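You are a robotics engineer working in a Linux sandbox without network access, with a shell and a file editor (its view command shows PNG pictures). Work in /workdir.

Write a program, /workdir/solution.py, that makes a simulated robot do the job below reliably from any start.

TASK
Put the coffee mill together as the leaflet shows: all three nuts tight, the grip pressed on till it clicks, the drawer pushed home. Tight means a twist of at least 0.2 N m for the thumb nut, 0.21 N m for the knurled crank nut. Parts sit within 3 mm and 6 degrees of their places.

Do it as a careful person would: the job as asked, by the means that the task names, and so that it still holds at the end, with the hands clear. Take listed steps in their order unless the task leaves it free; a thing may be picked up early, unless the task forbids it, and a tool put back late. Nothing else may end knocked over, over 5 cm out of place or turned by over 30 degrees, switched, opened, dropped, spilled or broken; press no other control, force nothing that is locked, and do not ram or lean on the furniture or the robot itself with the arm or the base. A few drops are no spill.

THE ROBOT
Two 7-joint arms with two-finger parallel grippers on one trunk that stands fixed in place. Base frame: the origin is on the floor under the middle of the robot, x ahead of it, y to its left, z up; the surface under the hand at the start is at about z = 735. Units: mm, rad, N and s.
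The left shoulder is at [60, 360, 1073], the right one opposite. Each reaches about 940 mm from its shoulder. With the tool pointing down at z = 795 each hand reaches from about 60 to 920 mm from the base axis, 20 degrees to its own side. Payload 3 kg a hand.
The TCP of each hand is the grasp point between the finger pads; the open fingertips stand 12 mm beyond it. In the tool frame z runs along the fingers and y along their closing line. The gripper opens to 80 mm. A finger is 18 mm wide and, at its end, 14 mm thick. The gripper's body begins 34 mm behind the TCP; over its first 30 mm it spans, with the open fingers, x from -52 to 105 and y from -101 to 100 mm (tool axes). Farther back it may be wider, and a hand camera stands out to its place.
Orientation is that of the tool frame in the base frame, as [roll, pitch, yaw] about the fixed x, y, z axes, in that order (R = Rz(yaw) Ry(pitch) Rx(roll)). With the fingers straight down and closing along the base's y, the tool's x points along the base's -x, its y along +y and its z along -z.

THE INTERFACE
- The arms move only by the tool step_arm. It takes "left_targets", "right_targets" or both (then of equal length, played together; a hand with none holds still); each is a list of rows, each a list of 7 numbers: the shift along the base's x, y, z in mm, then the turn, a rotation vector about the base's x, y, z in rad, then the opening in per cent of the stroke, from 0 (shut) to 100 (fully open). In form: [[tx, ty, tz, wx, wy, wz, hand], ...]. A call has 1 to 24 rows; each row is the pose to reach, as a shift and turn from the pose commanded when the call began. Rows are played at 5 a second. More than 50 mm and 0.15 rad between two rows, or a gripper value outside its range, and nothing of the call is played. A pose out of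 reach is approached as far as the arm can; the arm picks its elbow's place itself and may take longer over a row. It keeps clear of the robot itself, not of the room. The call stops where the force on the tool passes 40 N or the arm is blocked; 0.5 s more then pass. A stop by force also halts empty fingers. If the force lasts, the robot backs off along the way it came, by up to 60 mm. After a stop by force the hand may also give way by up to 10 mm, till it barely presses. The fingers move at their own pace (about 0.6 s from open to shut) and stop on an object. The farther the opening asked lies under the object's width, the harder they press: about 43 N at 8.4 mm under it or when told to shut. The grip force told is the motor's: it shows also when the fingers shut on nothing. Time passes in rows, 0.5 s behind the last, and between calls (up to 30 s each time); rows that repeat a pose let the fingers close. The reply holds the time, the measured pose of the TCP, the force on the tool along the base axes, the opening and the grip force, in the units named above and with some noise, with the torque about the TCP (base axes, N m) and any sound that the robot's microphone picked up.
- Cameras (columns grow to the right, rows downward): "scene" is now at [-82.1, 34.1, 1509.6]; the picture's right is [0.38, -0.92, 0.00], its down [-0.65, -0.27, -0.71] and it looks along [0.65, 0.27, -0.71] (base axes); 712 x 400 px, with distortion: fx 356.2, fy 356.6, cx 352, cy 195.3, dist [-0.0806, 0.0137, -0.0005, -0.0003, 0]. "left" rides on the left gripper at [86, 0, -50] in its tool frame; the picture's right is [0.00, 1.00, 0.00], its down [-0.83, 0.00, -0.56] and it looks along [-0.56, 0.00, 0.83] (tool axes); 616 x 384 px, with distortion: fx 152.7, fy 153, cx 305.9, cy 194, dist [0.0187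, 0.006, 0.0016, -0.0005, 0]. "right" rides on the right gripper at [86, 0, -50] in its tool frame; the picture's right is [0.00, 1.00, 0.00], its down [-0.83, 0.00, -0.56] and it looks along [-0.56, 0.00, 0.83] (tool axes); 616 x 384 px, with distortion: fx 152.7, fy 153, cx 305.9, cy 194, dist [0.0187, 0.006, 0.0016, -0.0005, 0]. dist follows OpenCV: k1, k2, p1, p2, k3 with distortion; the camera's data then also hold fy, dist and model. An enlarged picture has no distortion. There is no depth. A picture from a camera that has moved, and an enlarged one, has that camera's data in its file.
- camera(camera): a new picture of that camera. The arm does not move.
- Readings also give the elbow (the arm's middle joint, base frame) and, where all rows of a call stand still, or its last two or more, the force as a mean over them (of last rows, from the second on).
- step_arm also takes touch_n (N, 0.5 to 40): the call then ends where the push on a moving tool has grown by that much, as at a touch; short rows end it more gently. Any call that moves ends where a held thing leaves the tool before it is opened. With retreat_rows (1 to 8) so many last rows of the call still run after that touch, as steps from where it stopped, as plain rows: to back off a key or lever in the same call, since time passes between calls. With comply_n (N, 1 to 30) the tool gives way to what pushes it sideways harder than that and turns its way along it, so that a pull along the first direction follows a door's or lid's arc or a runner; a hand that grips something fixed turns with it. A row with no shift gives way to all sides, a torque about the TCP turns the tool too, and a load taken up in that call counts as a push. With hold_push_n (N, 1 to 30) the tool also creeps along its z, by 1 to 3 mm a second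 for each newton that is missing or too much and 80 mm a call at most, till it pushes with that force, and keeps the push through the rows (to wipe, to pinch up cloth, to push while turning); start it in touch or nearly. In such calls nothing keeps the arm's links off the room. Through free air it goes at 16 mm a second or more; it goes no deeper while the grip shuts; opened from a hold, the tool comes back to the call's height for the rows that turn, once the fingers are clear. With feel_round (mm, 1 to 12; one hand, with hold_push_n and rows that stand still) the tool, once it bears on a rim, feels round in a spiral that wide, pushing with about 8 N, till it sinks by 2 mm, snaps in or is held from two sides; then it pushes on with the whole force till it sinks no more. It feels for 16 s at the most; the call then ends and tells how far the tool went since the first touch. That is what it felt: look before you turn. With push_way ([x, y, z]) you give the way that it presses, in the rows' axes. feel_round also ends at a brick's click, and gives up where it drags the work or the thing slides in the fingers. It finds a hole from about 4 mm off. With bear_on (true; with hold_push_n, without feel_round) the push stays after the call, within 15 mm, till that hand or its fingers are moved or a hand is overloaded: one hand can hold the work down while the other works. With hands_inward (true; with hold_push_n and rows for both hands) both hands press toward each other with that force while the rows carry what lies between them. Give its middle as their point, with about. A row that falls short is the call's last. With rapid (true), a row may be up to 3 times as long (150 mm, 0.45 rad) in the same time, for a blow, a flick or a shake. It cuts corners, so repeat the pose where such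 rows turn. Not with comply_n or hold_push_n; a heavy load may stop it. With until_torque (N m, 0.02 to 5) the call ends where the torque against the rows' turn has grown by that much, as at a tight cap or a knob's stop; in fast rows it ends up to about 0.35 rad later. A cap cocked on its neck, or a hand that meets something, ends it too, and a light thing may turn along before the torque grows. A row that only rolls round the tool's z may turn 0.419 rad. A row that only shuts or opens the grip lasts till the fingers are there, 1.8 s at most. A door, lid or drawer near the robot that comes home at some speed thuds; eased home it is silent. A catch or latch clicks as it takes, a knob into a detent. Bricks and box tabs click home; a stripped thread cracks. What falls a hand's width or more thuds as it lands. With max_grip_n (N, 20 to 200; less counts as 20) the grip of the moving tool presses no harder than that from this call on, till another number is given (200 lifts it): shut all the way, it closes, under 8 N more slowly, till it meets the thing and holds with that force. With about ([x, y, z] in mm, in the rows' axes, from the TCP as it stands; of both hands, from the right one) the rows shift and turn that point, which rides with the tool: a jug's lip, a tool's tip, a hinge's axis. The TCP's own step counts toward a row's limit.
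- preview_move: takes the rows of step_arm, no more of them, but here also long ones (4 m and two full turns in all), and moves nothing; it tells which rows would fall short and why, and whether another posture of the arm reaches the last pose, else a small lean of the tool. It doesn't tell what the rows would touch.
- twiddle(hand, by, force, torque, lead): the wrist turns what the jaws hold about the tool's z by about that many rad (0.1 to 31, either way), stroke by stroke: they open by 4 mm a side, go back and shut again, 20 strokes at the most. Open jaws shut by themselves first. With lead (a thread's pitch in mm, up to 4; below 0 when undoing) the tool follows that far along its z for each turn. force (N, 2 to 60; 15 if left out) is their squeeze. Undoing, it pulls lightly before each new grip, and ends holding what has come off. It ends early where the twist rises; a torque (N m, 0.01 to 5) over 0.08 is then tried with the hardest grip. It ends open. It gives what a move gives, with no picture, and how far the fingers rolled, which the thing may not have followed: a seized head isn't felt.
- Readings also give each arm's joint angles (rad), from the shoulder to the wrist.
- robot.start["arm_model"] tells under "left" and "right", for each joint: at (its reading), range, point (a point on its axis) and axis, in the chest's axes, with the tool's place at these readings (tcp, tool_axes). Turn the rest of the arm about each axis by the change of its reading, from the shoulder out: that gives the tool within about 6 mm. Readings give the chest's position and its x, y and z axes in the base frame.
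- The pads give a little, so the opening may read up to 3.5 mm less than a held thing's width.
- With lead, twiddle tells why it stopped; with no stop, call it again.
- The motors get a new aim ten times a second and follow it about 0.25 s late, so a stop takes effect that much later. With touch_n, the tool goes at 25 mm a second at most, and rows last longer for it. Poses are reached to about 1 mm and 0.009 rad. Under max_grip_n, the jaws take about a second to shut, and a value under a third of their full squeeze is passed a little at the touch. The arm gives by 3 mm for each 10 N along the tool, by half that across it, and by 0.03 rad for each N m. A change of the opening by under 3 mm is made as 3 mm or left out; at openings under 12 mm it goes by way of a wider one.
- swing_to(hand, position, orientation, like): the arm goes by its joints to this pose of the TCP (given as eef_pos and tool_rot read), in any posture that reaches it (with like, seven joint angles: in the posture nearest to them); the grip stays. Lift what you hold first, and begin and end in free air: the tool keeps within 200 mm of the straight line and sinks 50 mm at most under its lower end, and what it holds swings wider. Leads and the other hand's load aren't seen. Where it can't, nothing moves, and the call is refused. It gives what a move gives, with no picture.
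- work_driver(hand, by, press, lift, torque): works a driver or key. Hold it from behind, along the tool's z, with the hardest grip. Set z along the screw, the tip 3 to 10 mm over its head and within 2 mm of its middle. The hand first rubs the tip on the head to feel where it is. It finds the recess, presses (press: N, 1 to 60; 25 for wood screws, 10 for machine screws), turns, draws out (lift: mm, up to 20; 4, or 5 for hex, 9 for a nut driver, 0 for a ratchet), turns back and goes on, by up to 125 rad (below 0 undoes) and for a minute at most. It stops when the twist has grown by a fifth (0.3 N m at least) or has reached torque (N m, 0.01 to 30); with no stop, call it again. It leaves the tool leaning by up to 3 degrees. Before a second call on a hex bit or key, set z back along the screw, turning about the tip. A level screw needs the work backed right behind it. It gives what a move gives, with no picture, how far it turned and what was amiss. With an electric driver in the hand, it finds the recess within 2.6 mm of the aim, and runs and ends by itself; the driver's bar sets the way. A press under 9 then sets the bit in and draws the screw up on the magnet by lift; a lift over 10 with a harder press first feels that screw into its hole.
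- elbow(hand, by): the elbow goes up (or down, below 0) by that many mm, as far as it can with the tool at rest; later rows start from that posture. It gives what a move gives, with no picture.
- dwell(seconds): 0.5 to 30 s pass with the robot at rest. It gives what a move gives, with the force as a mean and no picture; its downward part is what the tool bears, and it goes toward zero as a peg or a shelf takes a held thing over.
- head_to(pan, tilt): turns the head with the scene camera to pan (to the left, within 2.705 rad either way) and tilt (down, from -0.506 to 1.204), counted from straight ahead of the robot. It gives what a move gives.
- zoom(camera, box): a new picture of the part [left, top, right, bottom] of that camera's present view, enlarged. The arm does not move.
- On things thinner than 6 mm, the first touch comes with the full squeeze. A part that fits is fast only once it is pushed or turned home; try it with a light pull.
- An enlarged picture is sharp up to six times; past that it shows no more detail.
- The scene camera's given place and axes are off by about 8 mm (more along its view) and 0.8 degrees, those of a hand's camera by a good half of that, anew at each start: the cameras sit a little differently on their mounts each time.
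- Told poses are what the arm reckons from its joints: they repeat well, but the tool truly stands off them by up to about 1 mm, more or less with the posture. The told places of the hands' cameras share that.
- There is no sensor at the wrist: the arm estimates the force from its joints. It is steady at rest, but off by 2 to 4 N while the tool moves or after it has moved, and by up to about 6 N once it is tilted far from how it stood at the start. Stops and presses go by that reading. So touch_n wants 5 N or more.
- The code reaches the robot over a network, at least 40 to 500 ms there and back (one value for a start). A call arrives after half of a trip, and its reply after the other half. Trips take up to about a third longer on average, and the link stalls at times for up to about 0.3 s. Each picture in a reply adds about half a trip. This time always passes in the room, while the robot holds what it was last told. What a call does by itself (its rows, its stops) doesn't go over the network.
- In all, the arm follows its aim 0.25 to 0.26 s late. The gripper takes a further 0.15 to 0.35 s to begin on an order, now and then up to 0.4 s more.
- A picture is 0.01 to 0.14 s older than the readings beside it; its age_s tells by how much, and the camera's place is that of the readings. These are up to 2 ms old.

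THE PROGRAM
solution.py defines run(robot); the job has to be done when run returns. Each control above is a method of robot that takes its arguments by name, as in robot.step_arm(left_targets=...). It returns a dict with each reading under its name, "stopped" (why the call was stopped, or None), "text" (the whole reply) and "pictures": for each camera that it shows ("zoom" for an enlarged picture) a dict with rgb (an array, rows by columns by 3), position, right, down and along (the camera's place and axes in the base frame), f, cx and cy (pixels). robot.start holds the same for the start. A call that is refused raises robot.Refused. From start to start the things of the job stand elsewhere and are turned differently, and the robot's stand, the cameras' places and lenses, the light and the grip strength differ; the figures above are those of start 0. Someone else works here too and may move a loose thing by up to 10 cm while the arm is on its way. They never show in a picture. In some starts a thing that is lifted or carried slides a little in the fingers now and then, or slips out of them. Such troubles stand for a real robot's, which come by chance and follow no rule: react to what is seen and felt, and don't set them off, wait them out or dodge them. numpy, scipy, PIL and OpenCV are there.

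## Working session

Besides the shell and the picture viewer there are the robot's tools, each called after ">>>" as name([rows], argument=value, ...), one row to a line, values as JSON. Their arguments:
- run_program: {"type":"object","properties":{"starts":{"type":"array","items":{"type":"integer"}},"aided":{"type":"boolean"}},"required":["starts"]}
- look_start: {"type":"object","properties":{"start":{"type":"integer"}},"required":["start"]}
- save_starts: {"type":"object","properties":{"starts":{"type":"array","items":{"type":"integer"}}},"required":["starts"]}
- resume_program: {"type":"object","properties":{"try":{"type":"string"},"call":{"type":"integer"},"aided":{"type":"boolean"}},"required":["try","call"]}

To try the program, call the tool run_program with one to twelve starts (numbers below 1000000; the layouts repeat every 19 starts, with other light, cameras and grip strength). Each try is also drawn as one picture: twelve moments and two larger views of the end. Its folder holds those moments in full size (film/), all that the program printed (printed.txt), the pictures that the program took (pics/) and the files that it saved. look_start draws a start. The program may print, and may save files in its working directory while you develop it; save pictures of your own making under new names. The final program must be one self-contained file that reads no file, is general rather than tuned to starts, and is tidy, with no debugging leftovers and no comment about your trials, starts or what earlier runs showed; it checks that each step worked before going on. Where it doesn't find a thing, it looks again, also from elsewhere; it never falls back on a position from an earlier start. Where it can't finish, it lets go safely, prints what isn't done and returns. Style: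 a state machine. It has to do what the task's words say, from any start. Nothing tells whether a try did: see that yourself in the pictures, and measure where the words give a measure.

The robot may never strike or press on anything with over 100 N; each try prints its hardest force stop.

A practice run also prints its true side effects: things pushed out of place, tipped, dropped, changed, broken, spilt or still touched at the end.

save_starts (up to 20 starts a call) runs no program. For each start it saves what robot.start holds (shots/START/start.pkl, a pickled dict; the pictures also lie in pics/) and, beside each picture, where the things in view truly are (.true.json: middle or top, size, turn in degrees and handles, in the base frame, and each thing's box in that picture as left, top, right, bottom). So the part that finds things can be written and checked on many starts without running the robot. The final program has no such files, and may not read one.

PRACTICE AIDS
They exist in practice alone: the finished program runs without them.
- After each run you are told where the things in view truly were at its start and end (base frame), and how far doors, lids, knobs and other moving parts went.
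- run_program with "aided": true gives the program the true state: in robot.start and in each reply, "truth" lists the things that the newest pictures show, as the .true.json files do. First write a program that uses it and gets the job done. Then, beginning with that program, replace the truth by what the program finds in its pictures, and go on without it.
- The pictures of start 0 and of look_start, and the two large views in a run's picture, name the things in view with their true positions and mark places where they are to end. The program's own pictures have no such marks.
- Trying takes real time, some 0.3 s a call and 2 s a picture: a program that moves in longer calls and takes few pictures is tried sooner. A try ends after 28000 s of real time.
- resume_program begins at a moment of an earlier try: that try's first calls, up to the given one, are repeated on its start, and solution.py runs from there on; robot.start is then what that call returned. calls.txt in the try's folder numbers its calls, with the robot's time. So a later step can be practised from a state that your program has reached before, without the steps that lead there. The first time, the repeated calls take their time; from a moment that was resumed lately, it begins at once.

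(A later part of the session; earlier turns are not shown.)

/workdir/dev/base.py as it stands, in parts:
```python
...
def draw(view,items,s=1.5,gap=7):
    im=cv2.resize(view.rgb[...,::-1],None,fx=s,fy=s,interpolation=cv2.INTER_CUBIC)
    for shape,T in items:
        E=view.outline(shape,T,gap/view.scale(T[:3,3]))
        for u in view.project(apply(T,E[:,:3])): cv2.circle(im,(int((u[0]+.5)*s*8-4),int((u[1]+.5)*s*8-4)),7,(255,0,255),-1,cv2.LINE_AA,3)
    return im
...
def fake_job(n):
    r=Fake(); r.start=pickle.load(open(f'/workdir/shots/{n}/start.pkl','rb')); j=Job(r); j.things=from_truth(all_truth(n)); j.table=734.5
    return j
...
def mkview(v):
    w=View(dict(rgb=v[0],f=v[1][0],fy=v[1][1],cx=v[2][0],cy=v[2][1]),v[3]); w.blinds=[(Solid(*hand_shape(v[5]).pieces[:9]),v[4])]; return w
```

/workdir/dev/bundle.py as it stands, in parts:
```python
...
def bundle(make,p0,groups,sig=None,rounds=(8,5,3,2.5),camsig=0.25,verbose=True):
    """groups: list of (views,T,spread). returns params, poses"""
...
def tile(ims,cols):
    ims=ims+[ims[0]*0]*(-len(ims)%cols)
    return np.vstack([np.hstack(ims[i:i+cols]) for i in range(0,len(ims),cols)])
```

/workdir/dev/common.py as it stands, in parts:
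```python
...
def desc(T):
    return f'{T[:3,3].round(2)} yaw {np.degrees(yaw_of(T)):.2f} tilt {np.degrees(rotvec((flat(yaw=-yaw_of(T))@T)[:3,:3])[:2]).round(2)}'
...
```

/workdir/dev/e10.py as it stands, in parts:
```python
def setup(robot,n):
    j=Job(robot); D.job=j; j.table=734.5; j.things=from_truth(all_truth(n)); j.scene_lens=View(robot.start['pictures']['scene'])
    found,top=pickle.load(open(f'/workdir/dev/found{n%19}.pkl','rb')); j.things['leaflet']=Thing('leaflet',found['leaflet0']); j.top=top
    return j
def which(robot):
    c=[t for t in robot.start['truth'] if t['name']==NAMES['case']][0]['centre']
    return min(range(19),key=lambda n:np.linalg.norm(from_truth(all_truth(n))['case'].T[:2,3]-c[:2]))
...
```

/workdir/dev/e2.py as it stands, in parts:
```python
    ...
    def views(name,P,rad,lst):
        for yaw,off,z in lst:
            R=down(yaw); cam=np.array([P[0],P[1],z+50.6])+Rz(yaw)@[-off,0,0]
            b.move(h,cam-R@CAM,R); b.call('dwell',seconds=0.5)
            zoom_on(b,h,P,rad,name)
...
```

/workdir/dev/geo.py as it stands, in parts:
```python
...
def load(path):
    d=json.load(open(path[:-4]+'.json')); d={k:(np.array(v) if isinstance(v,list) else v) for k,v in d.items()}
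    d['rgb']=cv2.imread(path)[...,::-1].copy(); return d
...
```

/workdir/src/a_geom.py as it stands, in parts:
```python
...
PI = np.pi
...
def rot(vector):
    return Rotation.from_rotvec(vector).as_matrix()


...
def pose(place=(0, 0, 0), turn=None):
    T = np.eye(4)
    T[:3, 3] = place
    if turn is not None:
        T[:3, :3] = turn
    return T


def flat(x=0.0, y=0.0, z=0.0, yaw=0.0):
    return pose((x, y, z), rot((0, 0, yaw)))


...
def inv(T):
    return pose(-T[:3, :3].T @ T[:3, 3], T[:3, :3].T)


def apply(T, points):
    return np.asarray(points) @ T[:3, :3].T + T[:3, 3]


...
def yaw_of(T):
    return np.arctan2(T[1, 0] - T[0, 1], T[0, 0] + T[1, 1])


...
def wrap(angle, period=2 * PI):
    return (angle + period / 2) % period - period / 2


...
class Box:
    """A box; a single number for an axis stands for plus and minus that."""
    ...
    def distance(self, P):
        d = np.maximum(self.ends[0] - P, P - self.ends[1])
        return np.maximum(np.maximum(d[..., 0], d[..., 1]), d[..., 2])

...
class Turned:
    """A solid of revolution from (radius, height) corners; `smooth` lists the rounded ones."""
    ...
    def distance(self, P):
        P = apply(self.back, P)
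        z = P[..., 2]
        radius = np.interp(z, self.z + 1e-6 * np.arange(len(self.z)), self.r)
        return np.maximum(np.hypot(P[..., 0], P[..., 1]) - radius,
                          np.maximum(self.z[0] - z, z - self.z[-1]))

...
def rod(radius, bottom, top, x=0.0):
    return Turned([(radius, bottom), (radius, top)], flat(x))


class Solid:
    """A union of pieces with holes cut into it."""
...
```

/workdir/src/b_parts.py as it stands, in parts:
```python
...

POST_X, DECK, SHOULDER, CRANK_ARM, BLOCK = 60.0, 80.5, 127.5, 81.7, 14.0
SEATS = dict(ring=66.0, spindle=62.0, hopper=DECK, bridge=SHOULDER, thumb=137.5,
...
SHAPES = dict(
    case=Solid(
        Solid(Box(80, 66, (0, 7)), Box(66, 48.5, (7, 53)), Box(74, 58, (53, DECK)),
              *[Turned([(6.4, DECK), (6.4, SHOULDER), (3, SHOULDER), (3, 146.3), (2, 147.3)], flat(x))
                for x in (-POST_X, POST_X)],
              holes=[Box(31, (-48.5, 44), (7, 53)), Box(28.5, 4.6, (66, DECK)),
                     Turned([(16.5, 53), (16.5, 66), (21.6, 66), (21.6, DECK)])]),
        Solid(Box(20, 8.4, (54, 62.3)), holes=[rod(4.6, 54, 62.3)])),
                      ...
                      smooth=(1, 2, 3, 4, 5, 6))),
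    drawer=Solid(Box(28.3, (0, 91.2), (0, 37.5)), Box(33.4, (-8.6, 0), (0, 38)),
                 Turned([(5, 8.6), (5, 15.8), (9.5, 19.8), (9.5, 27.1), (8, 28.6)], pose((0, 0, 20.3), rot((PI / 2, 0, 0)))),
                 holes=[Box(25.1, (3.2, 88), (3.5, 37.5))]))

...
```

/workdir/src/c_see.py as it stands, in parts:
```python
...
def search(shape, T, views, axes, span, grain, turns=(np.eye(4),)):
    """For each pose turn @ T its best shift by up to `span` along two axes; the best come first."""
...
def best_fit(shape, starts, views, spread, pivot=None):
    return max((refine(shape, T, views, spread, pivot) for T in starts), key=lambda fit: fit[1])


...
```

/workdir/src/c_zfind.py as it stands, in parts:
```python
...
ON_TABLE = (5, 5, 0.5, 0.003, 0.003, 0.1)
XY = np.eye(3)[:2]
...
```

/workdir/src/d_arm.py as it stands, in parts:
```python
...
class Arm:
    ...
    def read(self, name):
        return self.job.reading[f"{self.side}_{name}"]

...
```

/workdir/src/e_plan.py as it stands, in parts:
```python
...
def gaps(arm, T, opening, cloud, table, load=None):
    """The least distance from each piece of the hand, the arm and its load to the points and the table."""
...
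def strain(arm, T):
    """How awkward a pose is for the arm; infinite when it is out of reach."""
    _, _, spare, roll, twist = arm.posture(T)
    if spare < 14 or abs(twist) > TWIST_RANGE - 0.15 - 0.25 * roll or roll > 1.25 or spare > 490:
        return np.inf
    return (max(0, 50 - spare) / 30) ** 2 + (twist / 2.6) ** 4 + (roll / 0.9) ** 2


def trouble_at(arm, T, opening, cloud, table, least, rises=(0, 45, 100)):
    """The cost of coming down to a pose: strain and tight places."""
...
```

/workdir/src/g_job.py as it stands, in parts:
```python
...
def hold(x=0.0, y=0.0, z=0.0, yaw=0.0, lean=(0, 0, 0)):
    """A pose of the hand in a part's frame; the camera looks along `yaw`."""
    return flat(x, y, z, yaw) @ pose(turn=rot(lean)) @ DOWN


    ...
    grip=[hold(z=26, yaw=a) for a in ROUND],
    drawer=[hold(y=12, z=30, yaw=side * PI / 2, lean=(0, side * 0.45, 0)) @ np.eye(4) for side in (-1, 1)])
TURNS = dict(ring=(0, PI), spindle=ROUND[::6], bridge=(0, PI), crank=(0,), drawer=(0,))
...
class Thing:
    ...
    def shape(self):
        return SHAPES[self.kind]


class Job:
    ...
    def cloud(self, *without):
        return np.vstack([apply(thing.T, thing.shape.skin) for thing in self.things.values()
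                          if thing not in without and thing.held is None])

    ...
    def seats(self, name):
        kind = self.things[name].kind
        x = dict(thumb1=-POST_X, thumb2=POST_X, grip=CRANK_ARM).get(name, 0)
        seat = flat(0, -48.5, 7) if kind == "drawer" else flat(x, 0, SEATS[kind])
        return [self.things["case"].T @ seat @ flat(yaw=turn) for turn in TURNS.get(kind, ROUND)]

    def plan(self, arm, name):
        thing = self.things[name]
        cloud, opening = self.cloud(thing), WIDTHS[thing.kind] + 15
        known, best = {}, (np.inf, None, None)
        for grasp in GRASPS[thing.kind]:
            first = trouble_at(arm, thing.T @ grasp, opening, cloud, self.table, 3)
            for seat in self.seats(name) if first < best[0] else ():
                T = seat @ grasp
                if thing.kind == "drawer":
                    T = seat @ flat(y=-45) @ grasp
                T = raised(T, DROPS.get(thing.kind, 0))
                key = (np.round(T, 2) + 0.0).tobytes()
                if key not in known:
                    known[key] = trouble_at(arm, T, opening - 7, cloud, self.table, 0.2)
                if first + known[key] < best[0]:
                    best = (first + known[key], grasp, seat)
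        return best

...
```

>>> run_program(starts=[2,12], aided=true)

```text
start 2: the program ran to its end; ended at 40 s after 26 calls; force stops 0; side effects: none; picture: runs/021_start2/film.png
truly, at the start (base frame, mm): coffee mill case middle [626.0, 311.0, 808.0], turned -163.0 degrees; ring burr middle [459.0, 700.0, 748.0], turned 71.0 degrees; burr spindle middle [654.0, 555.0, 804.0], turned -89.0 degrees; brass mill hopper middle [611.0, 743.0, 757.0], turned 163.0 degrees; bearing bridge middle [479.0, 548.0, 740.0], turned 78.0 degrees; mill crank middle [637.0, -55.0, 748.0], turned -12.0 degrees; wooden mill drawer middle [436.0, 376.0, 754.0], turned 177.0 degrees; thumb nut middle [584.0, 64.0, 742.0], turned 51.0 degrees; thumb nut middle [718.0, 156.0, 742.0], turned -121.0 degrees; knurled crank nut middle [396.0, 183.0, 745.0], turned 21.0 degrees; crank grip middle [458.0, 85.0, 752.0], turned -107.0 degrees; table up button middle [345.0, -10.0, 692.0], slid to -0.0 (shut 0.0, open 2.0); table down button middle [345.0, -53.0, 692.0], slid to -0.0 (shut 0.0, open 2.0); spindle block middle [654.0, 555.0, 742.0], turned -89.0 degrees
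truly, at the end (base frame, mm): coffee mill case middle [626.0, 311.0, 808.0], turned -163.0 degrees; ring burr middle [459.0, 700.0, 748.0], turned 71.0 degrees; burr spindle middle [654.0, 555.0, 804.0], turned -89.0 degrees; brass mill hopper middle [611.0, 743.0, 757.0], turned 163.0 degrees; bearing bridge middle [479.0, 548.0, 740.0], turned 78.0 degrees; mill crank middle [637.0, -55.0, 748.0], turned -12.0 degrees; wooden mill drawer middle [436.0, 376.0, 754.0], turned 177.0 degrees; thumb nut middle [584.0, 64.0, 742.0], turned 51.0 degrees; thumb nut middle [718.0, 156.0, 742.0], turned -121.0 degrees; knurled crank nut middle [396.0, 183.0, 745.0], turned 21.0 degrees; crank grip middle [458.0, 85.0, 752.0], turned -107.0 degrees; spindle block middle [654.0, 555.0, 742.0], turned -89.0 degrees
truly, parts that move: table up button slides from 0 (shut) to 2 (open) mm: -0 at the start, -0 to -0 on the way, -0 at the end; table down button slides from 0 (shut) to 2 (open) mm: -0 at the start, -0 to -0 on the way, -0 at the end; sit-stand table top slides from 0 (shut) to 400 (open) mm: -0 at the start, -0 to -0 on the way, -0 at the end
cal True
case 0 45 0.0034609886946867204
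case 0 110 0.0034609886946867204
case -0.6 45 inf
case -0.6 110 0.0472858833939486
case 0.6 45 inf
case 0.6 110 6.814387839881041e-08
case -1.4 45 inf
case -1.4 110 0.286986019831105
case 1.4 45 inf
case 1.4 110 0.02757922632749836
drawer 0 70 0.049589105605547065
drawer -0.6 70 0.19703405874750846
drawer 0.6 70 0.003980476274101638
drawer -1.4 70 inf
drawer 1.4 70 inf

start 12: the program ran to its end; ended at 25 s after 17 calls; force stops 0; side effects: none; picture: runs/021_start12/film.png
truly, at the start (base frame, mm): coffee mill case middle [642.0, 372.0, 808.0], turned -39.0 degrees; ring burr middle [466.0, 427.0, 748.0], turned 26.0 degrees; burr spindle middle [565.0, 532.0, 804.0], turned -90.0 degrees; brass mill hopper middle [683.0, 698.0, 757.0], turned 73.0 degrees; bearing bridge middle [493.0, 704.0, 740.0], turned 134.0 degrees; mill crank middle [503.0, 116.0, 748.0], turned 149.0 degrees; wooden mill drawer middle [721.0, 132.0, 754.0], turned 106.0 degrees; thumb nut middle [500.0, 9.0, 742.0], turned 15.0 degrees; thumb nut middle [483.0, -81.0, 742.0], turned 148.0 degrees; knurled crank nut middle [565.0, 207.0, 745.0], turned -123.0 degrees; crank grip middle [593.0, 86.0, 752.0], turned -61.0 degrees; spindle block middle [565.0, 532.0, 742.0], turned -90.0 degrees; table up button middle [395.0, -60.0, 692.0], slid to -0.0 (shut 0.0, open 2.0); table down button middle [395.0, -103.0, 692.0], slid to -0.0 (shut 0.0, open 2.0)
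truly, at the end (base frame, mm): coffee mill case middle [642.0, 372.0, 808.0], turned -39.0 degrees; ring burr middle [466.0, 427.0, 748.0], turned 26.0 degrees; burr spindle middle [565.0, 532.0, 804.0], turned -90.0 degrees; brass mill hopper middle [683.0, 698.0, 757.0], turned 73.0 degrees; bearing bridge middle [493.0, 704.0, 740.0], turned 134.0 degrees; mill crank middle [503.0, 116.0, 748.0], turned 149.0 degrees; wooden mill drawer middle [721.0, 132.0, 754.0], turned 106.0 degrees; thumb nut middle [500.0, 9.0, 742.0], turned 15.0 degrees; thumb nut middle [483.0, -81.0, 742.0], turned 148.0 degrees; knurled crank nut middle [565.0, 207.0, 745.0], turned -123.0 degrees; crank grip middle [593.0, 86.0, 752.0], turned -61.0 degrees; sit-stand table top middle [746.0, 345.0, 688.0], slid to -0.0 (shut 0.0, open 400.0); coffee mill leaflet middle [903.0, 535.0, 868.0], turned -97.0 degrees; spindle block middle [565.0, 532.0, 742.0], turned -90.0 degrees
truly, parts that move: table up button slides from 0 (shut) to 2 (open) mm: -0 at the start, -0 to -0 on the way, -0 at the end; table down button slides from 0 (shut) to 2 (open) mm: -0 at the start, -0 to -0 on the way, -0 at the end; sit-stand table top slides from 0 (shut) to 400 (open) mm: -0 at the start, -0 to -0 on the way, -0 at the end
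cal True
case 0 45 0.2571162882818684
case 0 110 0.2571162882818681
case -0.6 45 inf
case -0.6 110 0.03572172889342903
case 0.6 45 inf
case 0.6 110 0.8253049205980444
case -1.4 45 inf
case -1.4 110 inf
case 1.4 45 inf
case 1.4 110 inf
drawer 0 70 inf
drawer -0.6 70 inf
drawer 0.6 70 inf
drawer -1.4 70 inf
drawer 1.4 70 0.0015588893235606953
```

```bash
cd /workdir && cat > dev/t_case2.py <<'EOF'
exec(open('/workdir/dev/bundle.py').read())
out=pickle.load(open('runs/021_start2/views.pkl','rb'))
ims=[]
for name,T,v in out:
    v=mkview(v); S=SHAPES[name]
    T,q=best_fit(S,search(S,T,[v],XY,5,1),[v],ON_TABLE); print(name,desc(T),q)
    ims.append(draw(v,[(S,T)],s=1.3,gap=9))
cv2.imwrite('/tmp/a.png',tile([ims[i] for i in(0,1,2,4)],2)); cv2.imwrite('/tmp/b.png',tile(ims[6:],2))
EOF
python3 dev/t_case2.py
```

```text
case [625.19 315.2  734.86] yaw -163.36 tilt [-0.01  0.02] 0.5579514824797843
case [626.94 311.17 733.88] yaw -163.13 tilt [0.03 0.08] 0.6026785714285714
case [627.2  312.15 734.37] yaw -163.13 tilt [-0.14  0.25] 0.576271186440678
case [625.63 311.55 734.43] yaw -163.65 tilt [-0.07 -0.19] 0.5457875457875457
case [626.46 310.88 733.96] yaw -163.24 tilt [-0.03  0.16] 0.8219895287958116
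case [626.09 311.39 733.94] yaw -163.34 tilt [-0.   -0.17] 0.7571059431524548
drawer [438.33 405.3  734.06] yaw 177.46 tilt [-0.03 -0.06] 0.7409470752089137
drawer [436.67 405.24 733.8 ] yaw 177.67 tilt [ 0.01 -0.11] 0.6330749354005168
drawer [438.33 407.62 734.7 ] yaw 176.97 tilt [-0.09 -0.06] 0.7976952624839949
```

View /tmp/a.png

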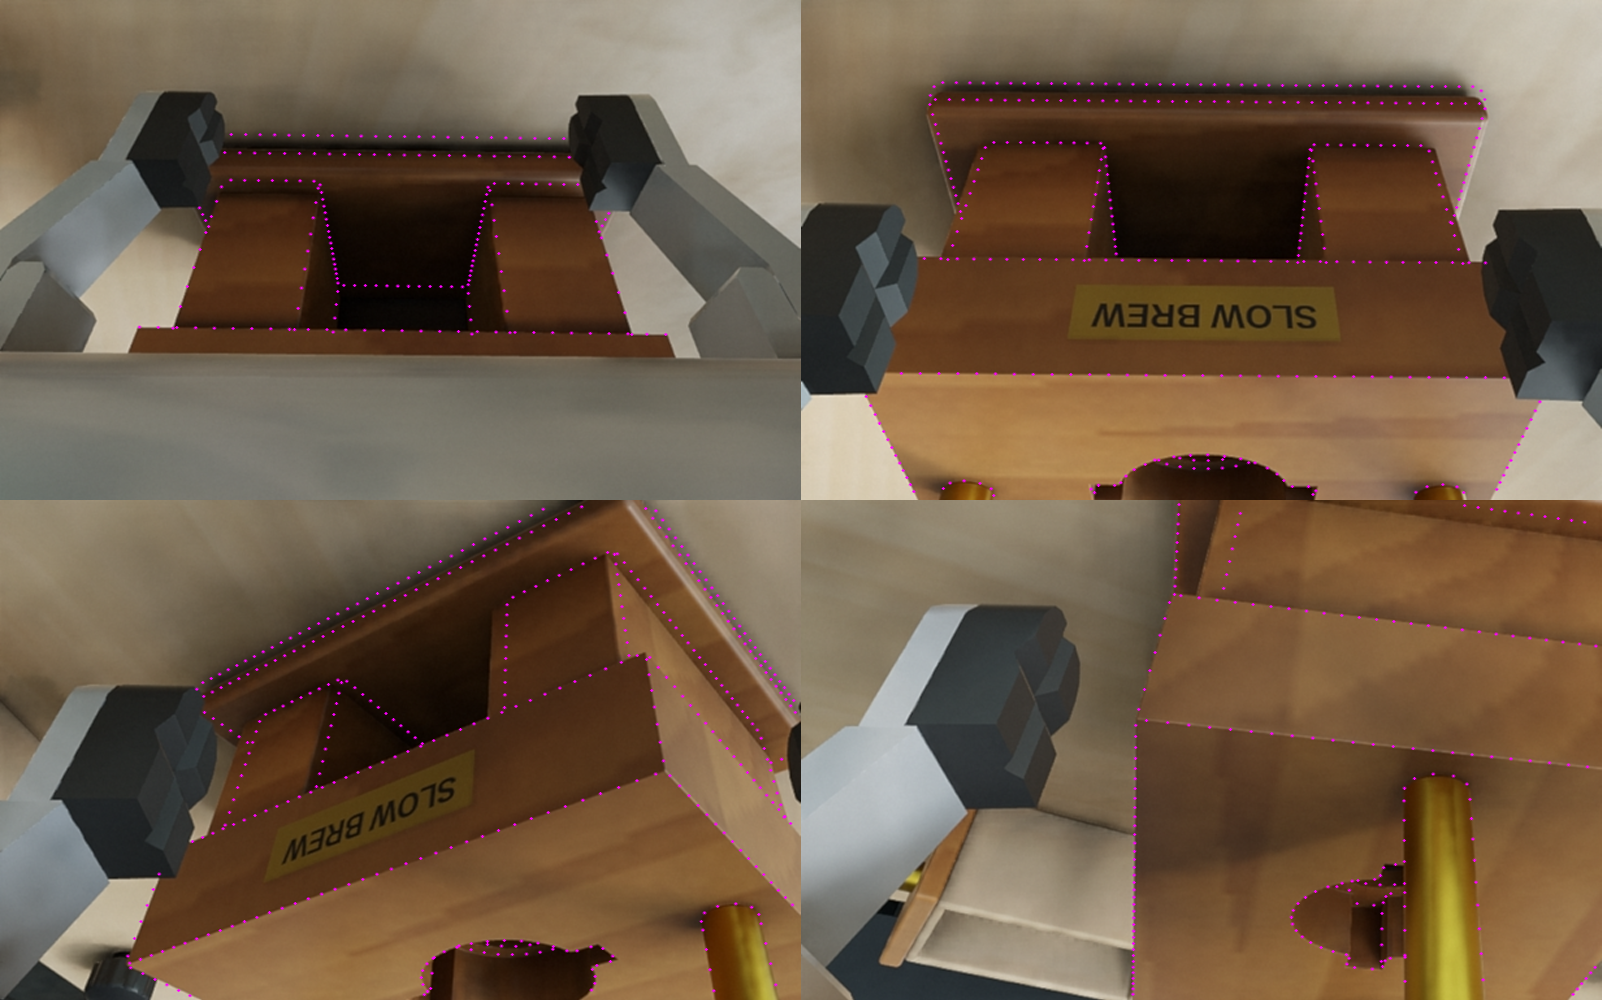

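```bash
cd /workdir && cat > dev/t_case3.py <<'EOF'
exec(open('/workdir/dev/bundle.py').read())
def make(p):
    return Solid(Solid(Box(p['bx'], p['by'], (0, p['bz'])), Box(p['wx'], p['wy'], (p['bz'], p['dz'])), Box(p['dx'], p['dy'], (p['dz'], p['deck'])),
              *[Turned([(6.4, p['deck']), (6.4, SHOULDER), (3, SHOULDER), (3, 146.3), (2, 147.3)], flat(x)) for x in (-POST_X, POST_X)],
              holes=[Box(p['ox'], (-p['wy'], p['oy']), (p['bz'], p['dz'])), Box(28.5, 4.6, (66, p['deck'])),
                     Turned([(16.5, p['dz']), (16.5, 66), (21.6, 66), (21.6, p['deck'])])]),
        Solid(Box(20, 8.4, (54, 62.3)), holes=[rod(4.6, 54, 62.3)]))
p0=dict(bx=80,by=66,bz=12,wx=66,wy=54,dz=53,dx=74,dy=58,deck=80.5,ox=29.5,oy=44)
G=[]
for run in('2','12'):
    out=pickle.load(open(f'runs/021_start{run}/views.pkl','rb'))
    vs=[mkview(v) for n,T,v in out if n=='case']; T=out[0][1]
    if run=='2': T=flat(626.4,311.2,734.2,np.radians(-163.25))
    else:
        T,q=best_fit(make(p0),search(make(p0),T,vs,XY,5,1),vs,ON_TABLE); print(desc(T),q)
    G.append((vs,T,(2,2,1,.003,.003,.02)))
p,Ts=bundle(make,p0,G,sig=dict(bz=5,wy=5,oy=8,deck=.01),rounds=(12,8,5,3,2.5))
print([desc(T) for T in Ts])
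ims=[draw(v,[(make(p),Ts[0])],s=1.3,gap=9) for v in G[0][0]]
cv2.imwrite('/tmp/a.png',tile([ims[i] for i in(0,1,2,4)],2))
EOF
time python3 dev/t_case3.py
```

```text
[642.43 372.22 734.66] yaw -39.20 tilt [ 0.23 -0.  ] 0.596822995461422
bx=78.75(0.05) by=64.79(0.08) bz=12.68(0.07) wx=65.89(0.05) wy=53.63(0.09) dz=52.43(0.05) dx=73.86(0.04) dy=57.70(0.06) deck=80.50(0.01) ox=29.63(0.05) oy=40.55(2.00) 
shares [0.75 0.81 0.76 0.67 0.6  0.86 0.74 0.86 0.89 0.84]
['[626.57 311.35 734.07] yaw -163.40 tilt [-0.01  0.05]', '[642.11 371.81 734.71] yaw -39.18 tilt [ 0.19 -0.05]']
real	0m42.895s
user	0m40.558s
sys	0m0.633s
```

View /tmp/a.png

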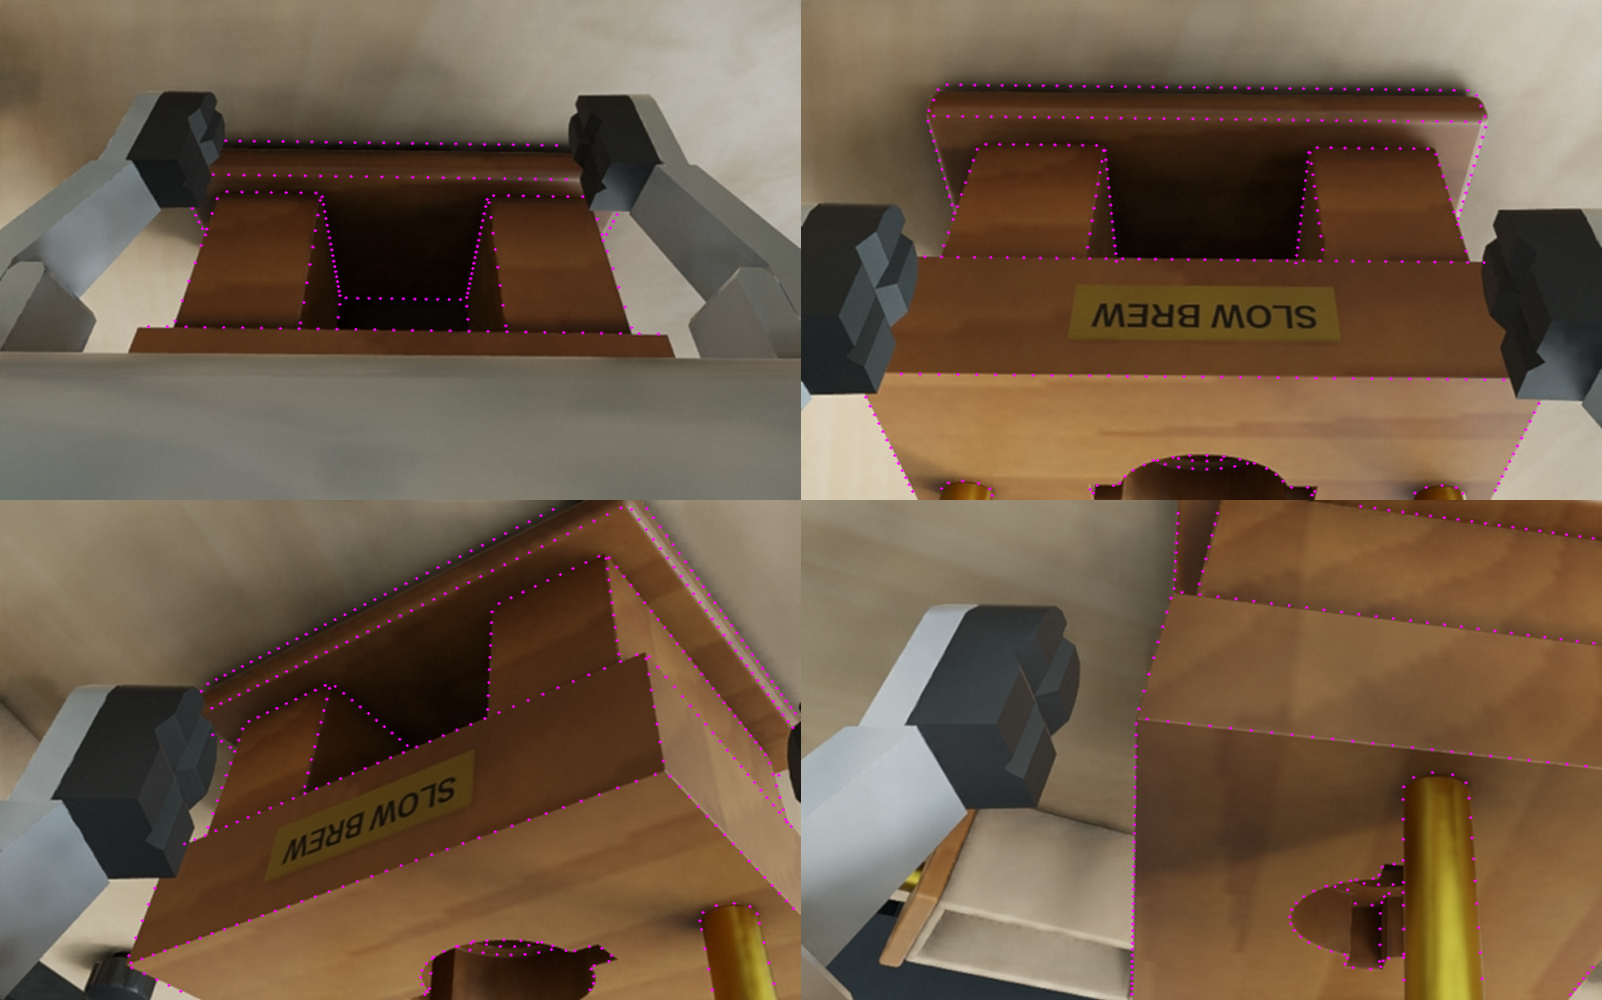

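```bash
cd /workdir && cat > dev/t_drawer.py <<'EOF'
exec(open('/workdir/dev/bundle.py').read())
def make(p):
    return Solid(Box(p['x'], (0, p['y']), (0, p['z'])), Box(p['fx'], (-p['fy'], 0), (p['f0'], p['fz'])),
                 Turned([(p['nr'], p['fy']), (p['nr'], p['k0']), (p['kr'], p['k1']), (p['kr'], p['k2']), (8, 28.6)], pose((0, 0, p['kz']), rot((PI / 2, 0, 0)))),
                 holes=[Box(p['ix'], (p['i0'], p['i1']), (p['iz'], p['z']))])
p0=dict(x=28.3,y=91.2,z=37.5,fx=33.4,fy=8.6,f0=0,fz=38,nr=5,k0=15.8,kr=9.5,k1=19.8,k2=27.1,kz=20.3,ix=25.1,i0=3.2,i1=88,iz=3.5)
G=[]
for run in('2','12'):
    out=[o for o in pickle.load(open(f'runs/021_start{run}/views.pkl','rb')) if o[0]=='drawer']
    vs=[mkview(v) for n,T,v in out]; T=out[0][1]
    T,q=best_fit(make(p0),search(make(p0),T,vs,XY,5,1),vs,ON_TABLE); print(desc(T),q)
    G.append((vs,T,(2,2,.5,.003,.003,.02)))
p,Ts=bundle(make,p0,G,sig={},rounds=(8,5,3,2.5))
print([desc(T) for T in Ts])
ims=[draw(v,[(make(p),T)],s=1.3,gap=9) for g,T in zip(G,Ts) for v in g[0]]
cv2.imwrite('/tmp/a.png',tile(ims,2))
EOF
time python3 dev/t_drawer.py
```

```text
[438.05 406.37 734.89] yaw 177.42 tilt [-0.39 -0.02] 0.6621503496503497
[751.61 138.51 734.35] yaw 106.34 tilt [0.03 0.08] 0.7459893048128342
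x=28.32(0.05) y=91.59(0.25) z=37.47(0.14) fx=32.65(0.07) fy=8.42(0.11) f0=0.57(0.18) fz=38.67(0.15) nr=5.00(0.12) k0=15.55(0.23) kr=9.54(0.06) k1=19.50(0.16) k2=26.09(0.16) kz=20.61(0.15) ix=25.44(0.06) i0=3.09(0.15) i1=87.91(0.24) iz=2.15(0.19) 
shares [0.74 0.62 0.92 0.81]
['[438.06 407.19 734.76] yaw 177.32 tilt [-0.22 -0.16]', '[751.76 138.55 734.29] yaw 106.44 tilt [-0.   0.1]']
real	0m5.072s
user	0m4.802s
sys	0m0.072s
```

View /tmp/a.png

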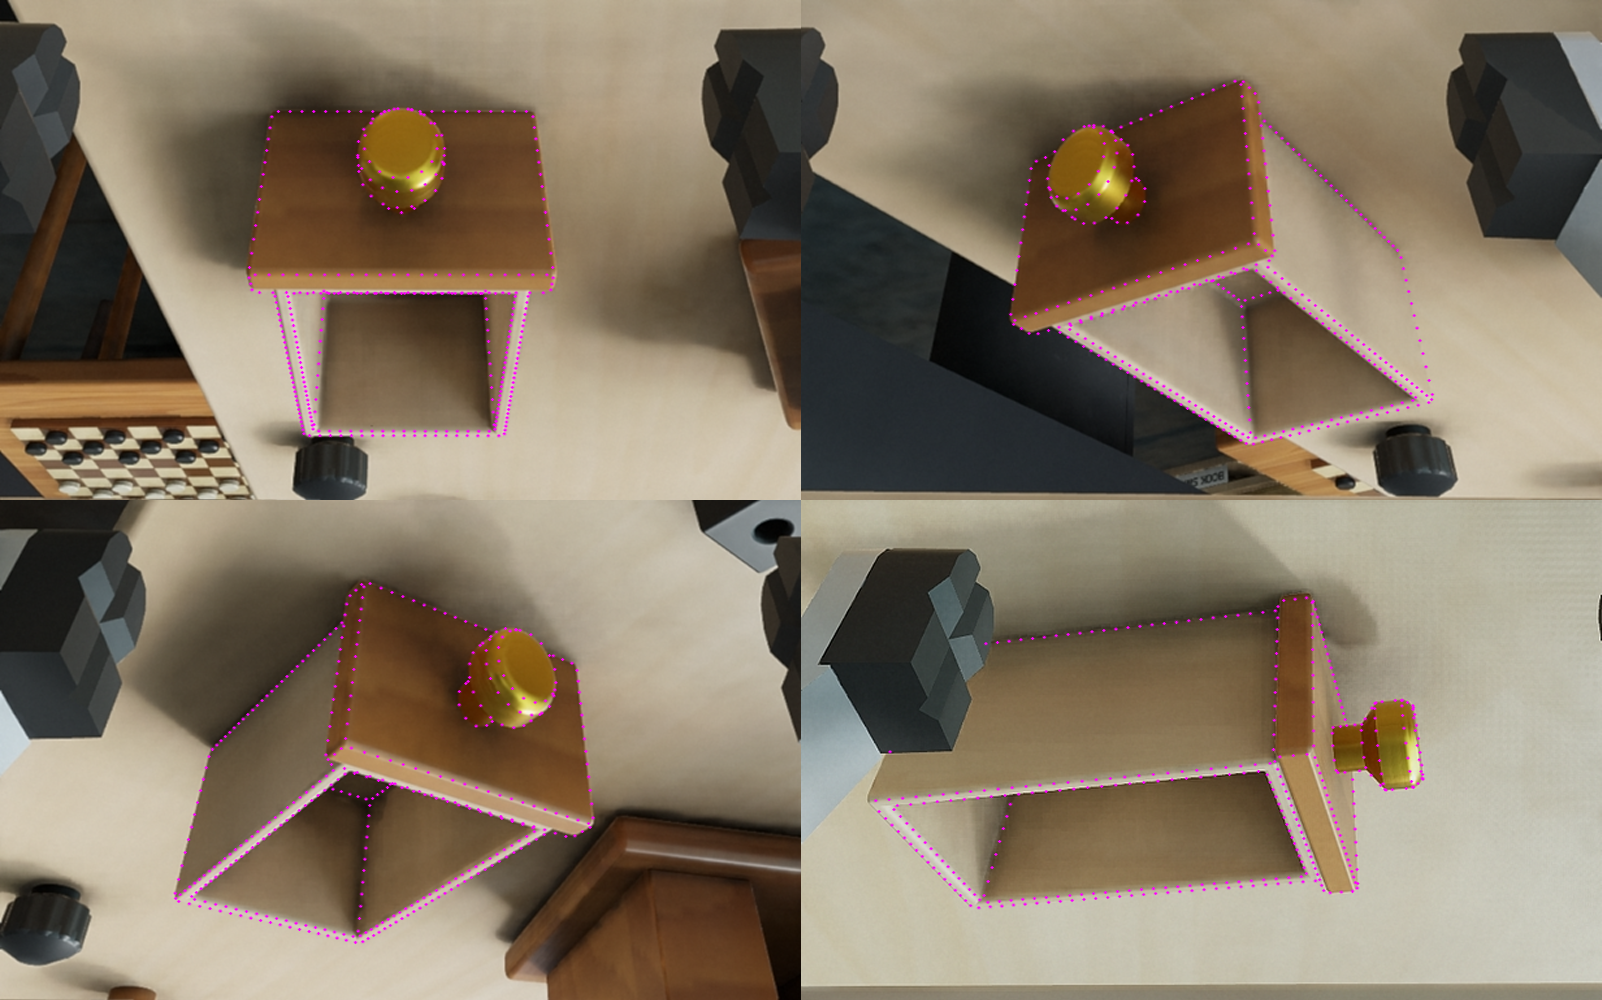

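```bash
cd /workdir && python3 - <<'EOF'
import re
s=open('src/b_parts.py').read()
s=s.replace("""        Solid(Box(80, 66, (0, 7)), Box(66, 48.5, (7, 53)), Box(74, 58, (53, DECK)),""","""        Solid(Box(78.8, 64.8, (0, FLOOR)), Box(65.9, WALL, (FLOOR, 52.4)), Box(73.9, 57.8, (52.4, DECK)),""")
s=s.replace("""holes=[Box(31, (-48.5, 44), (7, 53)), Box(28.5, 4.6, (66, DECK)),
                     Turned([(16.5, 53),""","""holes=[Box(29.6, (-WALL, 41), (FLOOR, 52.4)), Box(28.5, 4.6, (66, DECK)),
                     Turned([(16.5, 52.4),""")
s=s.replace("POST_X, DECK, SHOULDER, CRANK_ARM, BLOCK = 60.0, 80.5, 127.5, 81.7, 14.0","FLOOR, WALL, DECK, SHOULDER, POST_X, CRANK_ARM, BLOCK = 12.7, 53.7, 80.5, 127.5, 60.0, 81.7, 14.0")
s=s.replace("""    drawer=Solid(Box(28.3, (0, 91.2), (0, 37.5)), Box(33.4, (-8.6, 0), (0, 38)),
                 Turned([(5, 8.6), (5, 15.8), (9.5, 19.8), (9.5, 27.1), (8, 28.6)], pose((0, 0, 20.3), rot((PI / 2, 0, 0)))),
                 holes=[Box(25.1, (3.2, 88), (3.5, 37.5))]))""","""    drawer=Solid(Box(28.3, (0, 91.4), (0, 37.5)), Box(32.7, (-8.4, 0), (0.5, 38.6)),
                 Turned([(5, 8.4), (5, 15.6), (9.5, 19.5), (9.5, 26.4), (8, 28.6)], pose((0, 0, 20.6), rot((PI / 2, 0, 0)))),
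                 holes=[Box(25.4, (3.1, 88), (2.6, 37.5))]))""")
open('src/b_parts.py','w').write(s)
s=open('src/g_job.py').read()
s=s.replace("""    drawer=[hold(y=12, z=30, yaw=side * PI / 2, lean=(0, side * 0.45, 0)) @ np.eye(4) for side in (-1, 1)])""",
"""    drawer=[hold(y=12, z=30, yaw=side * PI / 2, lean=(0, -side * lean, 0))
            for side, lean in ((1, 0.3), (1, 0.45), (-1, 0.65), (-1, 0.8))])""")
s=s.replace("flat(0, -48.5, 7)","flat(0, -WALL, FLOOR)").replace("T = seat @ flat(y=-45) @ grasp","T = seat @ flat(y=-38) @ grasp")
open('src/g_job.py','w').write(s)
EOF
cat > dev/t_plan.py <<'EOF'
exec(open('/workdir/dev/base.py').read())
ORDER=('ring','spindle','hopper','bridge','thumb1','thumb2','crank','knurled','grip','drawer')
for n in range(19):
    j=fake_job(n); found,top=pickle.load(open(f'/workdir/dev/found{n}.pkl','rb')); 
    if n!=10: j.things['leaflet']=Thing('leaflet',found['leaflet0'])
    a=j.arms[n==17]; s=f'{n:2d} '; t0=time.time()
    for name in ORDER:
        c,g,seat=j.plan(a,name); s+=f' {name[:2]}{name[-1]} {c:4.1f}'
        j.things[name].T=j.seats(name)[0] if seat is None else seat
    print(s,f'{time.time()-t0:.0f}s',flush=True)
EOF
python3 dev/t_plan.py
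```

```text
 0  rig  inf spe  0.0 hor  2.6 bre  3.8 th1  3.9 th2  3.5 crk  3.7 knd  2.8 grp  0.0 drr  inf 2s
 1  rig  4.8 spe  0.0 hor  3.4 bre  3.8 th1  3.5 th2  3.5 crk  3.0 knd  2.8 grp  0.0 drr  4.1 2s
 2  rig  4.7 spe  0.0 hor  2.7 bre  3.9 th1  3.6 th2  3.6 crk  3.1 knd  2.8 grp  0.0 drr  4.3 2s
 3  rig  4.8 spe  0.0 hor  2.9 bre  4.6 th1  3.7 th2  5.0 crk  2.8 knd  2.9 grp  0.0 drr  inf 2s
 4  rig  5.1 spe  0.0 hor  2.4 bre  3.8 th1  3.6 th2  3.6 crk  3.2 knd  2.8 grp  0.0 drr  inf 2s
 5  rig  7.1 spe  0.0 hor  2.5 bre  3.8 th1  3.5 th2  3.5 crk  2.7 knd  inf grp  0.0 drr  inf 2s
 6  rig  5.8 spe  0.0 hor  2.3 bre  3.8 th1  3.6 th2  3.5 crk  3.4 knd  2.8 grp  0.0 drr  4.7 2s
 7  rig  4.7 spe  0.0 hor  2.3 bre  3.7 th1  3.8 th2  3.5 crk  3.3 knd  2.8 grp  0.0 drr  inf 2s
 8  rig  4.8 spe  0.0 hor  2.6 bre  3.7 th1  3.5 th2  3.5 crk  3.6 knd  2.8 grp  0.0 drr  inf 2s
 9  rig  4.8 spe  0.0 hor  2.9 bre  3.9 th1  3.6 th2  inf crk  2.8 knd  2.9 grp  0.2 drr  inf 2s
10  rig  5.2 spe  0.0 hor  2.7 bre  3.9 th1  3.6 th2  inf crk  3.1 knd  2.8 grp  1.1 drr  5.0 1s
11  rig  4.9 spe  0.0 hor  2.5 bre  3.8 th1  3.5 th2  3.5 crk  inf knd  2.8 grp  0.0 drr  inf 2s
12  rig  4.7 spe  0.0 hor  2.7 bre  3.7 th1  3.5 th2  3.5 crk  3.4 knd  2.8 grp  0.0 drr  inf 2s
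13  rig  inf spe  0.0 hor  2.3 bre  3.8 th1  3.6 th2  3.5 crk  3.0 knd  2.8 grp  0.0 drr  4.4 2s
14  rig  4.9 spe  0.0 hor  2.5 bre  3.8 th1  inf th2  3.5 crk  inf knd  2.8 grp  0.1 drr  inf 2s
15  rig  inf spe  0.0 hor  2.3 bre  4.3 th1  3.5 th2  3.5 crk  3.3 knd  inf grp  0.0 drr  3.9 2s
16  rig  4.9 spe  0.0 hor  2.8 bre  inf th1  3.6 th2  3.8 crk  3.4 knd  inf grp  0.0 drr  3.5 2s
17  rig  4.8 spe  0.0 hor  2.4 bre  4.0 th1  3.6 th2  3.6 crk  2.9 knd  2.9 grp  0.0 drr  inf 2s
18  rig  4.9 spe  0.0 hor  2.7 bre  3.8 th1  3.5 th2  4.3 crk  2.7 knd  2.8 grp  inf drr  inf 2s
```

```bash
cd /workdir && cat > dev/t_plan2.py <<'EOF'
exec(open('/workdir/dev/base.py').read())
ORDER=('ring','spindle','hopper','bridge','thumb1','thumb2','crank','knurled','grip')
opts=[(1,0.0),(1,0.2),(1,0.3),(1,0.45),(-1,0.5),(-1,0.65),(-1,0.8)]
for n in range(19):
    j=fake_job(n); found,top=pickle.load(open(f'/workdir/dev/found{n}.pkl','rb')); 
    if n!=10: j.things['leaflet']=Thing('leaflet',found['leaflet0'])
    a=j.arms[n==17]; b=j.arms[n!=17]
    for name in ORDER: j.things[name].T=j.seats(name)[0]
    th=j.things['drawer']; cloud=j.cloud(th); seat=j.seats('drawer')[0]; C=j.things['case'].T
    s=f'{n:2d} case {C[0,3]:.0f},{C[1,3]:.0f} front {np.degrees(wrap(yaw_of(C)-PI/2)):4.0f} dr {th.T[0,3]:.0f},{th.T[1,3]:4.0f} {np.degrees(wrap(yaw_of(th.T)-PI/2)):4.0f}|'
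    for side,lean in opts:
        g=hold(y=12,z=30,yaw=side*PI/2,lean=(0,-side*lean,0))
        r=''
        for arm in(a,b): r+='Pp'[arm is b] if np.isfinite(trouble_at(arm,th.T@g,72,cloud,j.table,3)) else '.'
        for out in(100,60,38):
            T=seat@flat(y=-out)@g
            r+='s' if not np.isfinite(strain(a,T)) else 'c' if gaps(a,T,66,cloud,j.table).min()<2 else 'O'
        s+=' '+r
    s+=f' load {min(Box(*th.shape.ends.T).distance(apply(inv(seat@flat(y=-100)),cloud)).min(),99):.0f}'
    print(s)
g=hold(y=12,z=30,yaw=PI/2,lean=(0,-.4,0)); print(g.round(2))
EOF
python3 dev/t_plan2.py
```

```text
 0 case 547,468 front   89 dr 699, 414   91| ..Occ ..OOc ..OOO ..OOO ..Occ ..OOc ..OOO load -0
 1 case 788,288 front  167 dr 531, 322 -161| P.Occ P.OOc P.OOO .pOOO .pOcc PpOOc PpOOO load -0
 2 case 626,311 front  107 dr 438, 407   87| P.Occ P.OOc P.OOO P.OOO P.Occ P.OOc P.OOO load -0
 3 case 768,334 front  146 dr 746, 166   35| ..Occ ..OOc ..OOO ..OOO ..Occ ..sss ..OOO load -0
 4 case 671,388 front  -64 dr 758, 206 -177| P.sss P.sss P.sss P.sss P.Occ ..OOc ..sOO load -0
 5 case 685,387 front  178 dr 518, 352  -11| P.Occ ..OOc ..OOO ..OOO P.Occ ..OOc ..OOO load -0
 6 case 614,419 front   96 dr 646, 253  131| P.Occ P.OOc P.OOO ..OOO P.Occ ..OOc ..OOO load -0
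 7 case 626,369 front  -85 dr 769, 118 -144| P.Occ P.sss P.sss P.sss P.Occ PpOOc ..OOO load -0
 8 case 483,439 front  -88 dr 730, 287  -47| ..Occ ..sss ..sss ..sss P.Occ P.OOc ..OOO load -0
 9 case 587,388 front  -58 dr 659, 189 -164| P.sss P.sss Ppsss Ppsss .pOcc .pOOc .pOOO load -0
10 case 698,341 front  103 dr 763, 165  -24| P.Occ P.OOc P.OOO ..OOO ..Occ ..OOc ..OOO load -0
11 case 524,401 front   86 dr 744,-122  -55| .pOcc .pOOc .pOOO .pOOO .pOcc .pOOc ..OOO load -1
12 case 642,372 front -129 dr 751, 141   16| P.Occ P.OOc P.sss ..sss ..sss ..sOc ..Oss load -0
13 case 618,496 front -177 dr 583, 148  104| P.Occ P.OOc P.OOO P.OOO .pOcc ..OOc ..OOO load -0
14 case 615,409 front  -92 dr 493, -50 -167| PpOcc Ppsss Ppsss .psss P.Occ ..OOc .pOOO load -0
15 case 668,395 front   93 dr 488, 117 -102| PpOcc .pOOc .pOOO .pOOO P.Occ P.OOc PpOOO load -0
16 case 675,484 front -178 dr 582, 197  168| PpOcc PpOOc PpOOO PpOOO .pOcc PpOOc PpOOO load -0
17 case 666,-118 front -106 dr 823,-562   84| ..Occ ..OOc ..OOO ..OOO ..Occ ..sss ..sss load -0
18 case 756,196 front -115 dr 492, 304  118| P.Occ P.OOc P.sss ..sss ..Occ ..OOc ..OOO load -0
[[-0.   -1.    0.    0.  ]
 [-0.92  0.    0.39 12.  ]
 [-0.39  0.   -0.92 30.  ]
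 [ 0.    0.    0.    1.  ]]
```

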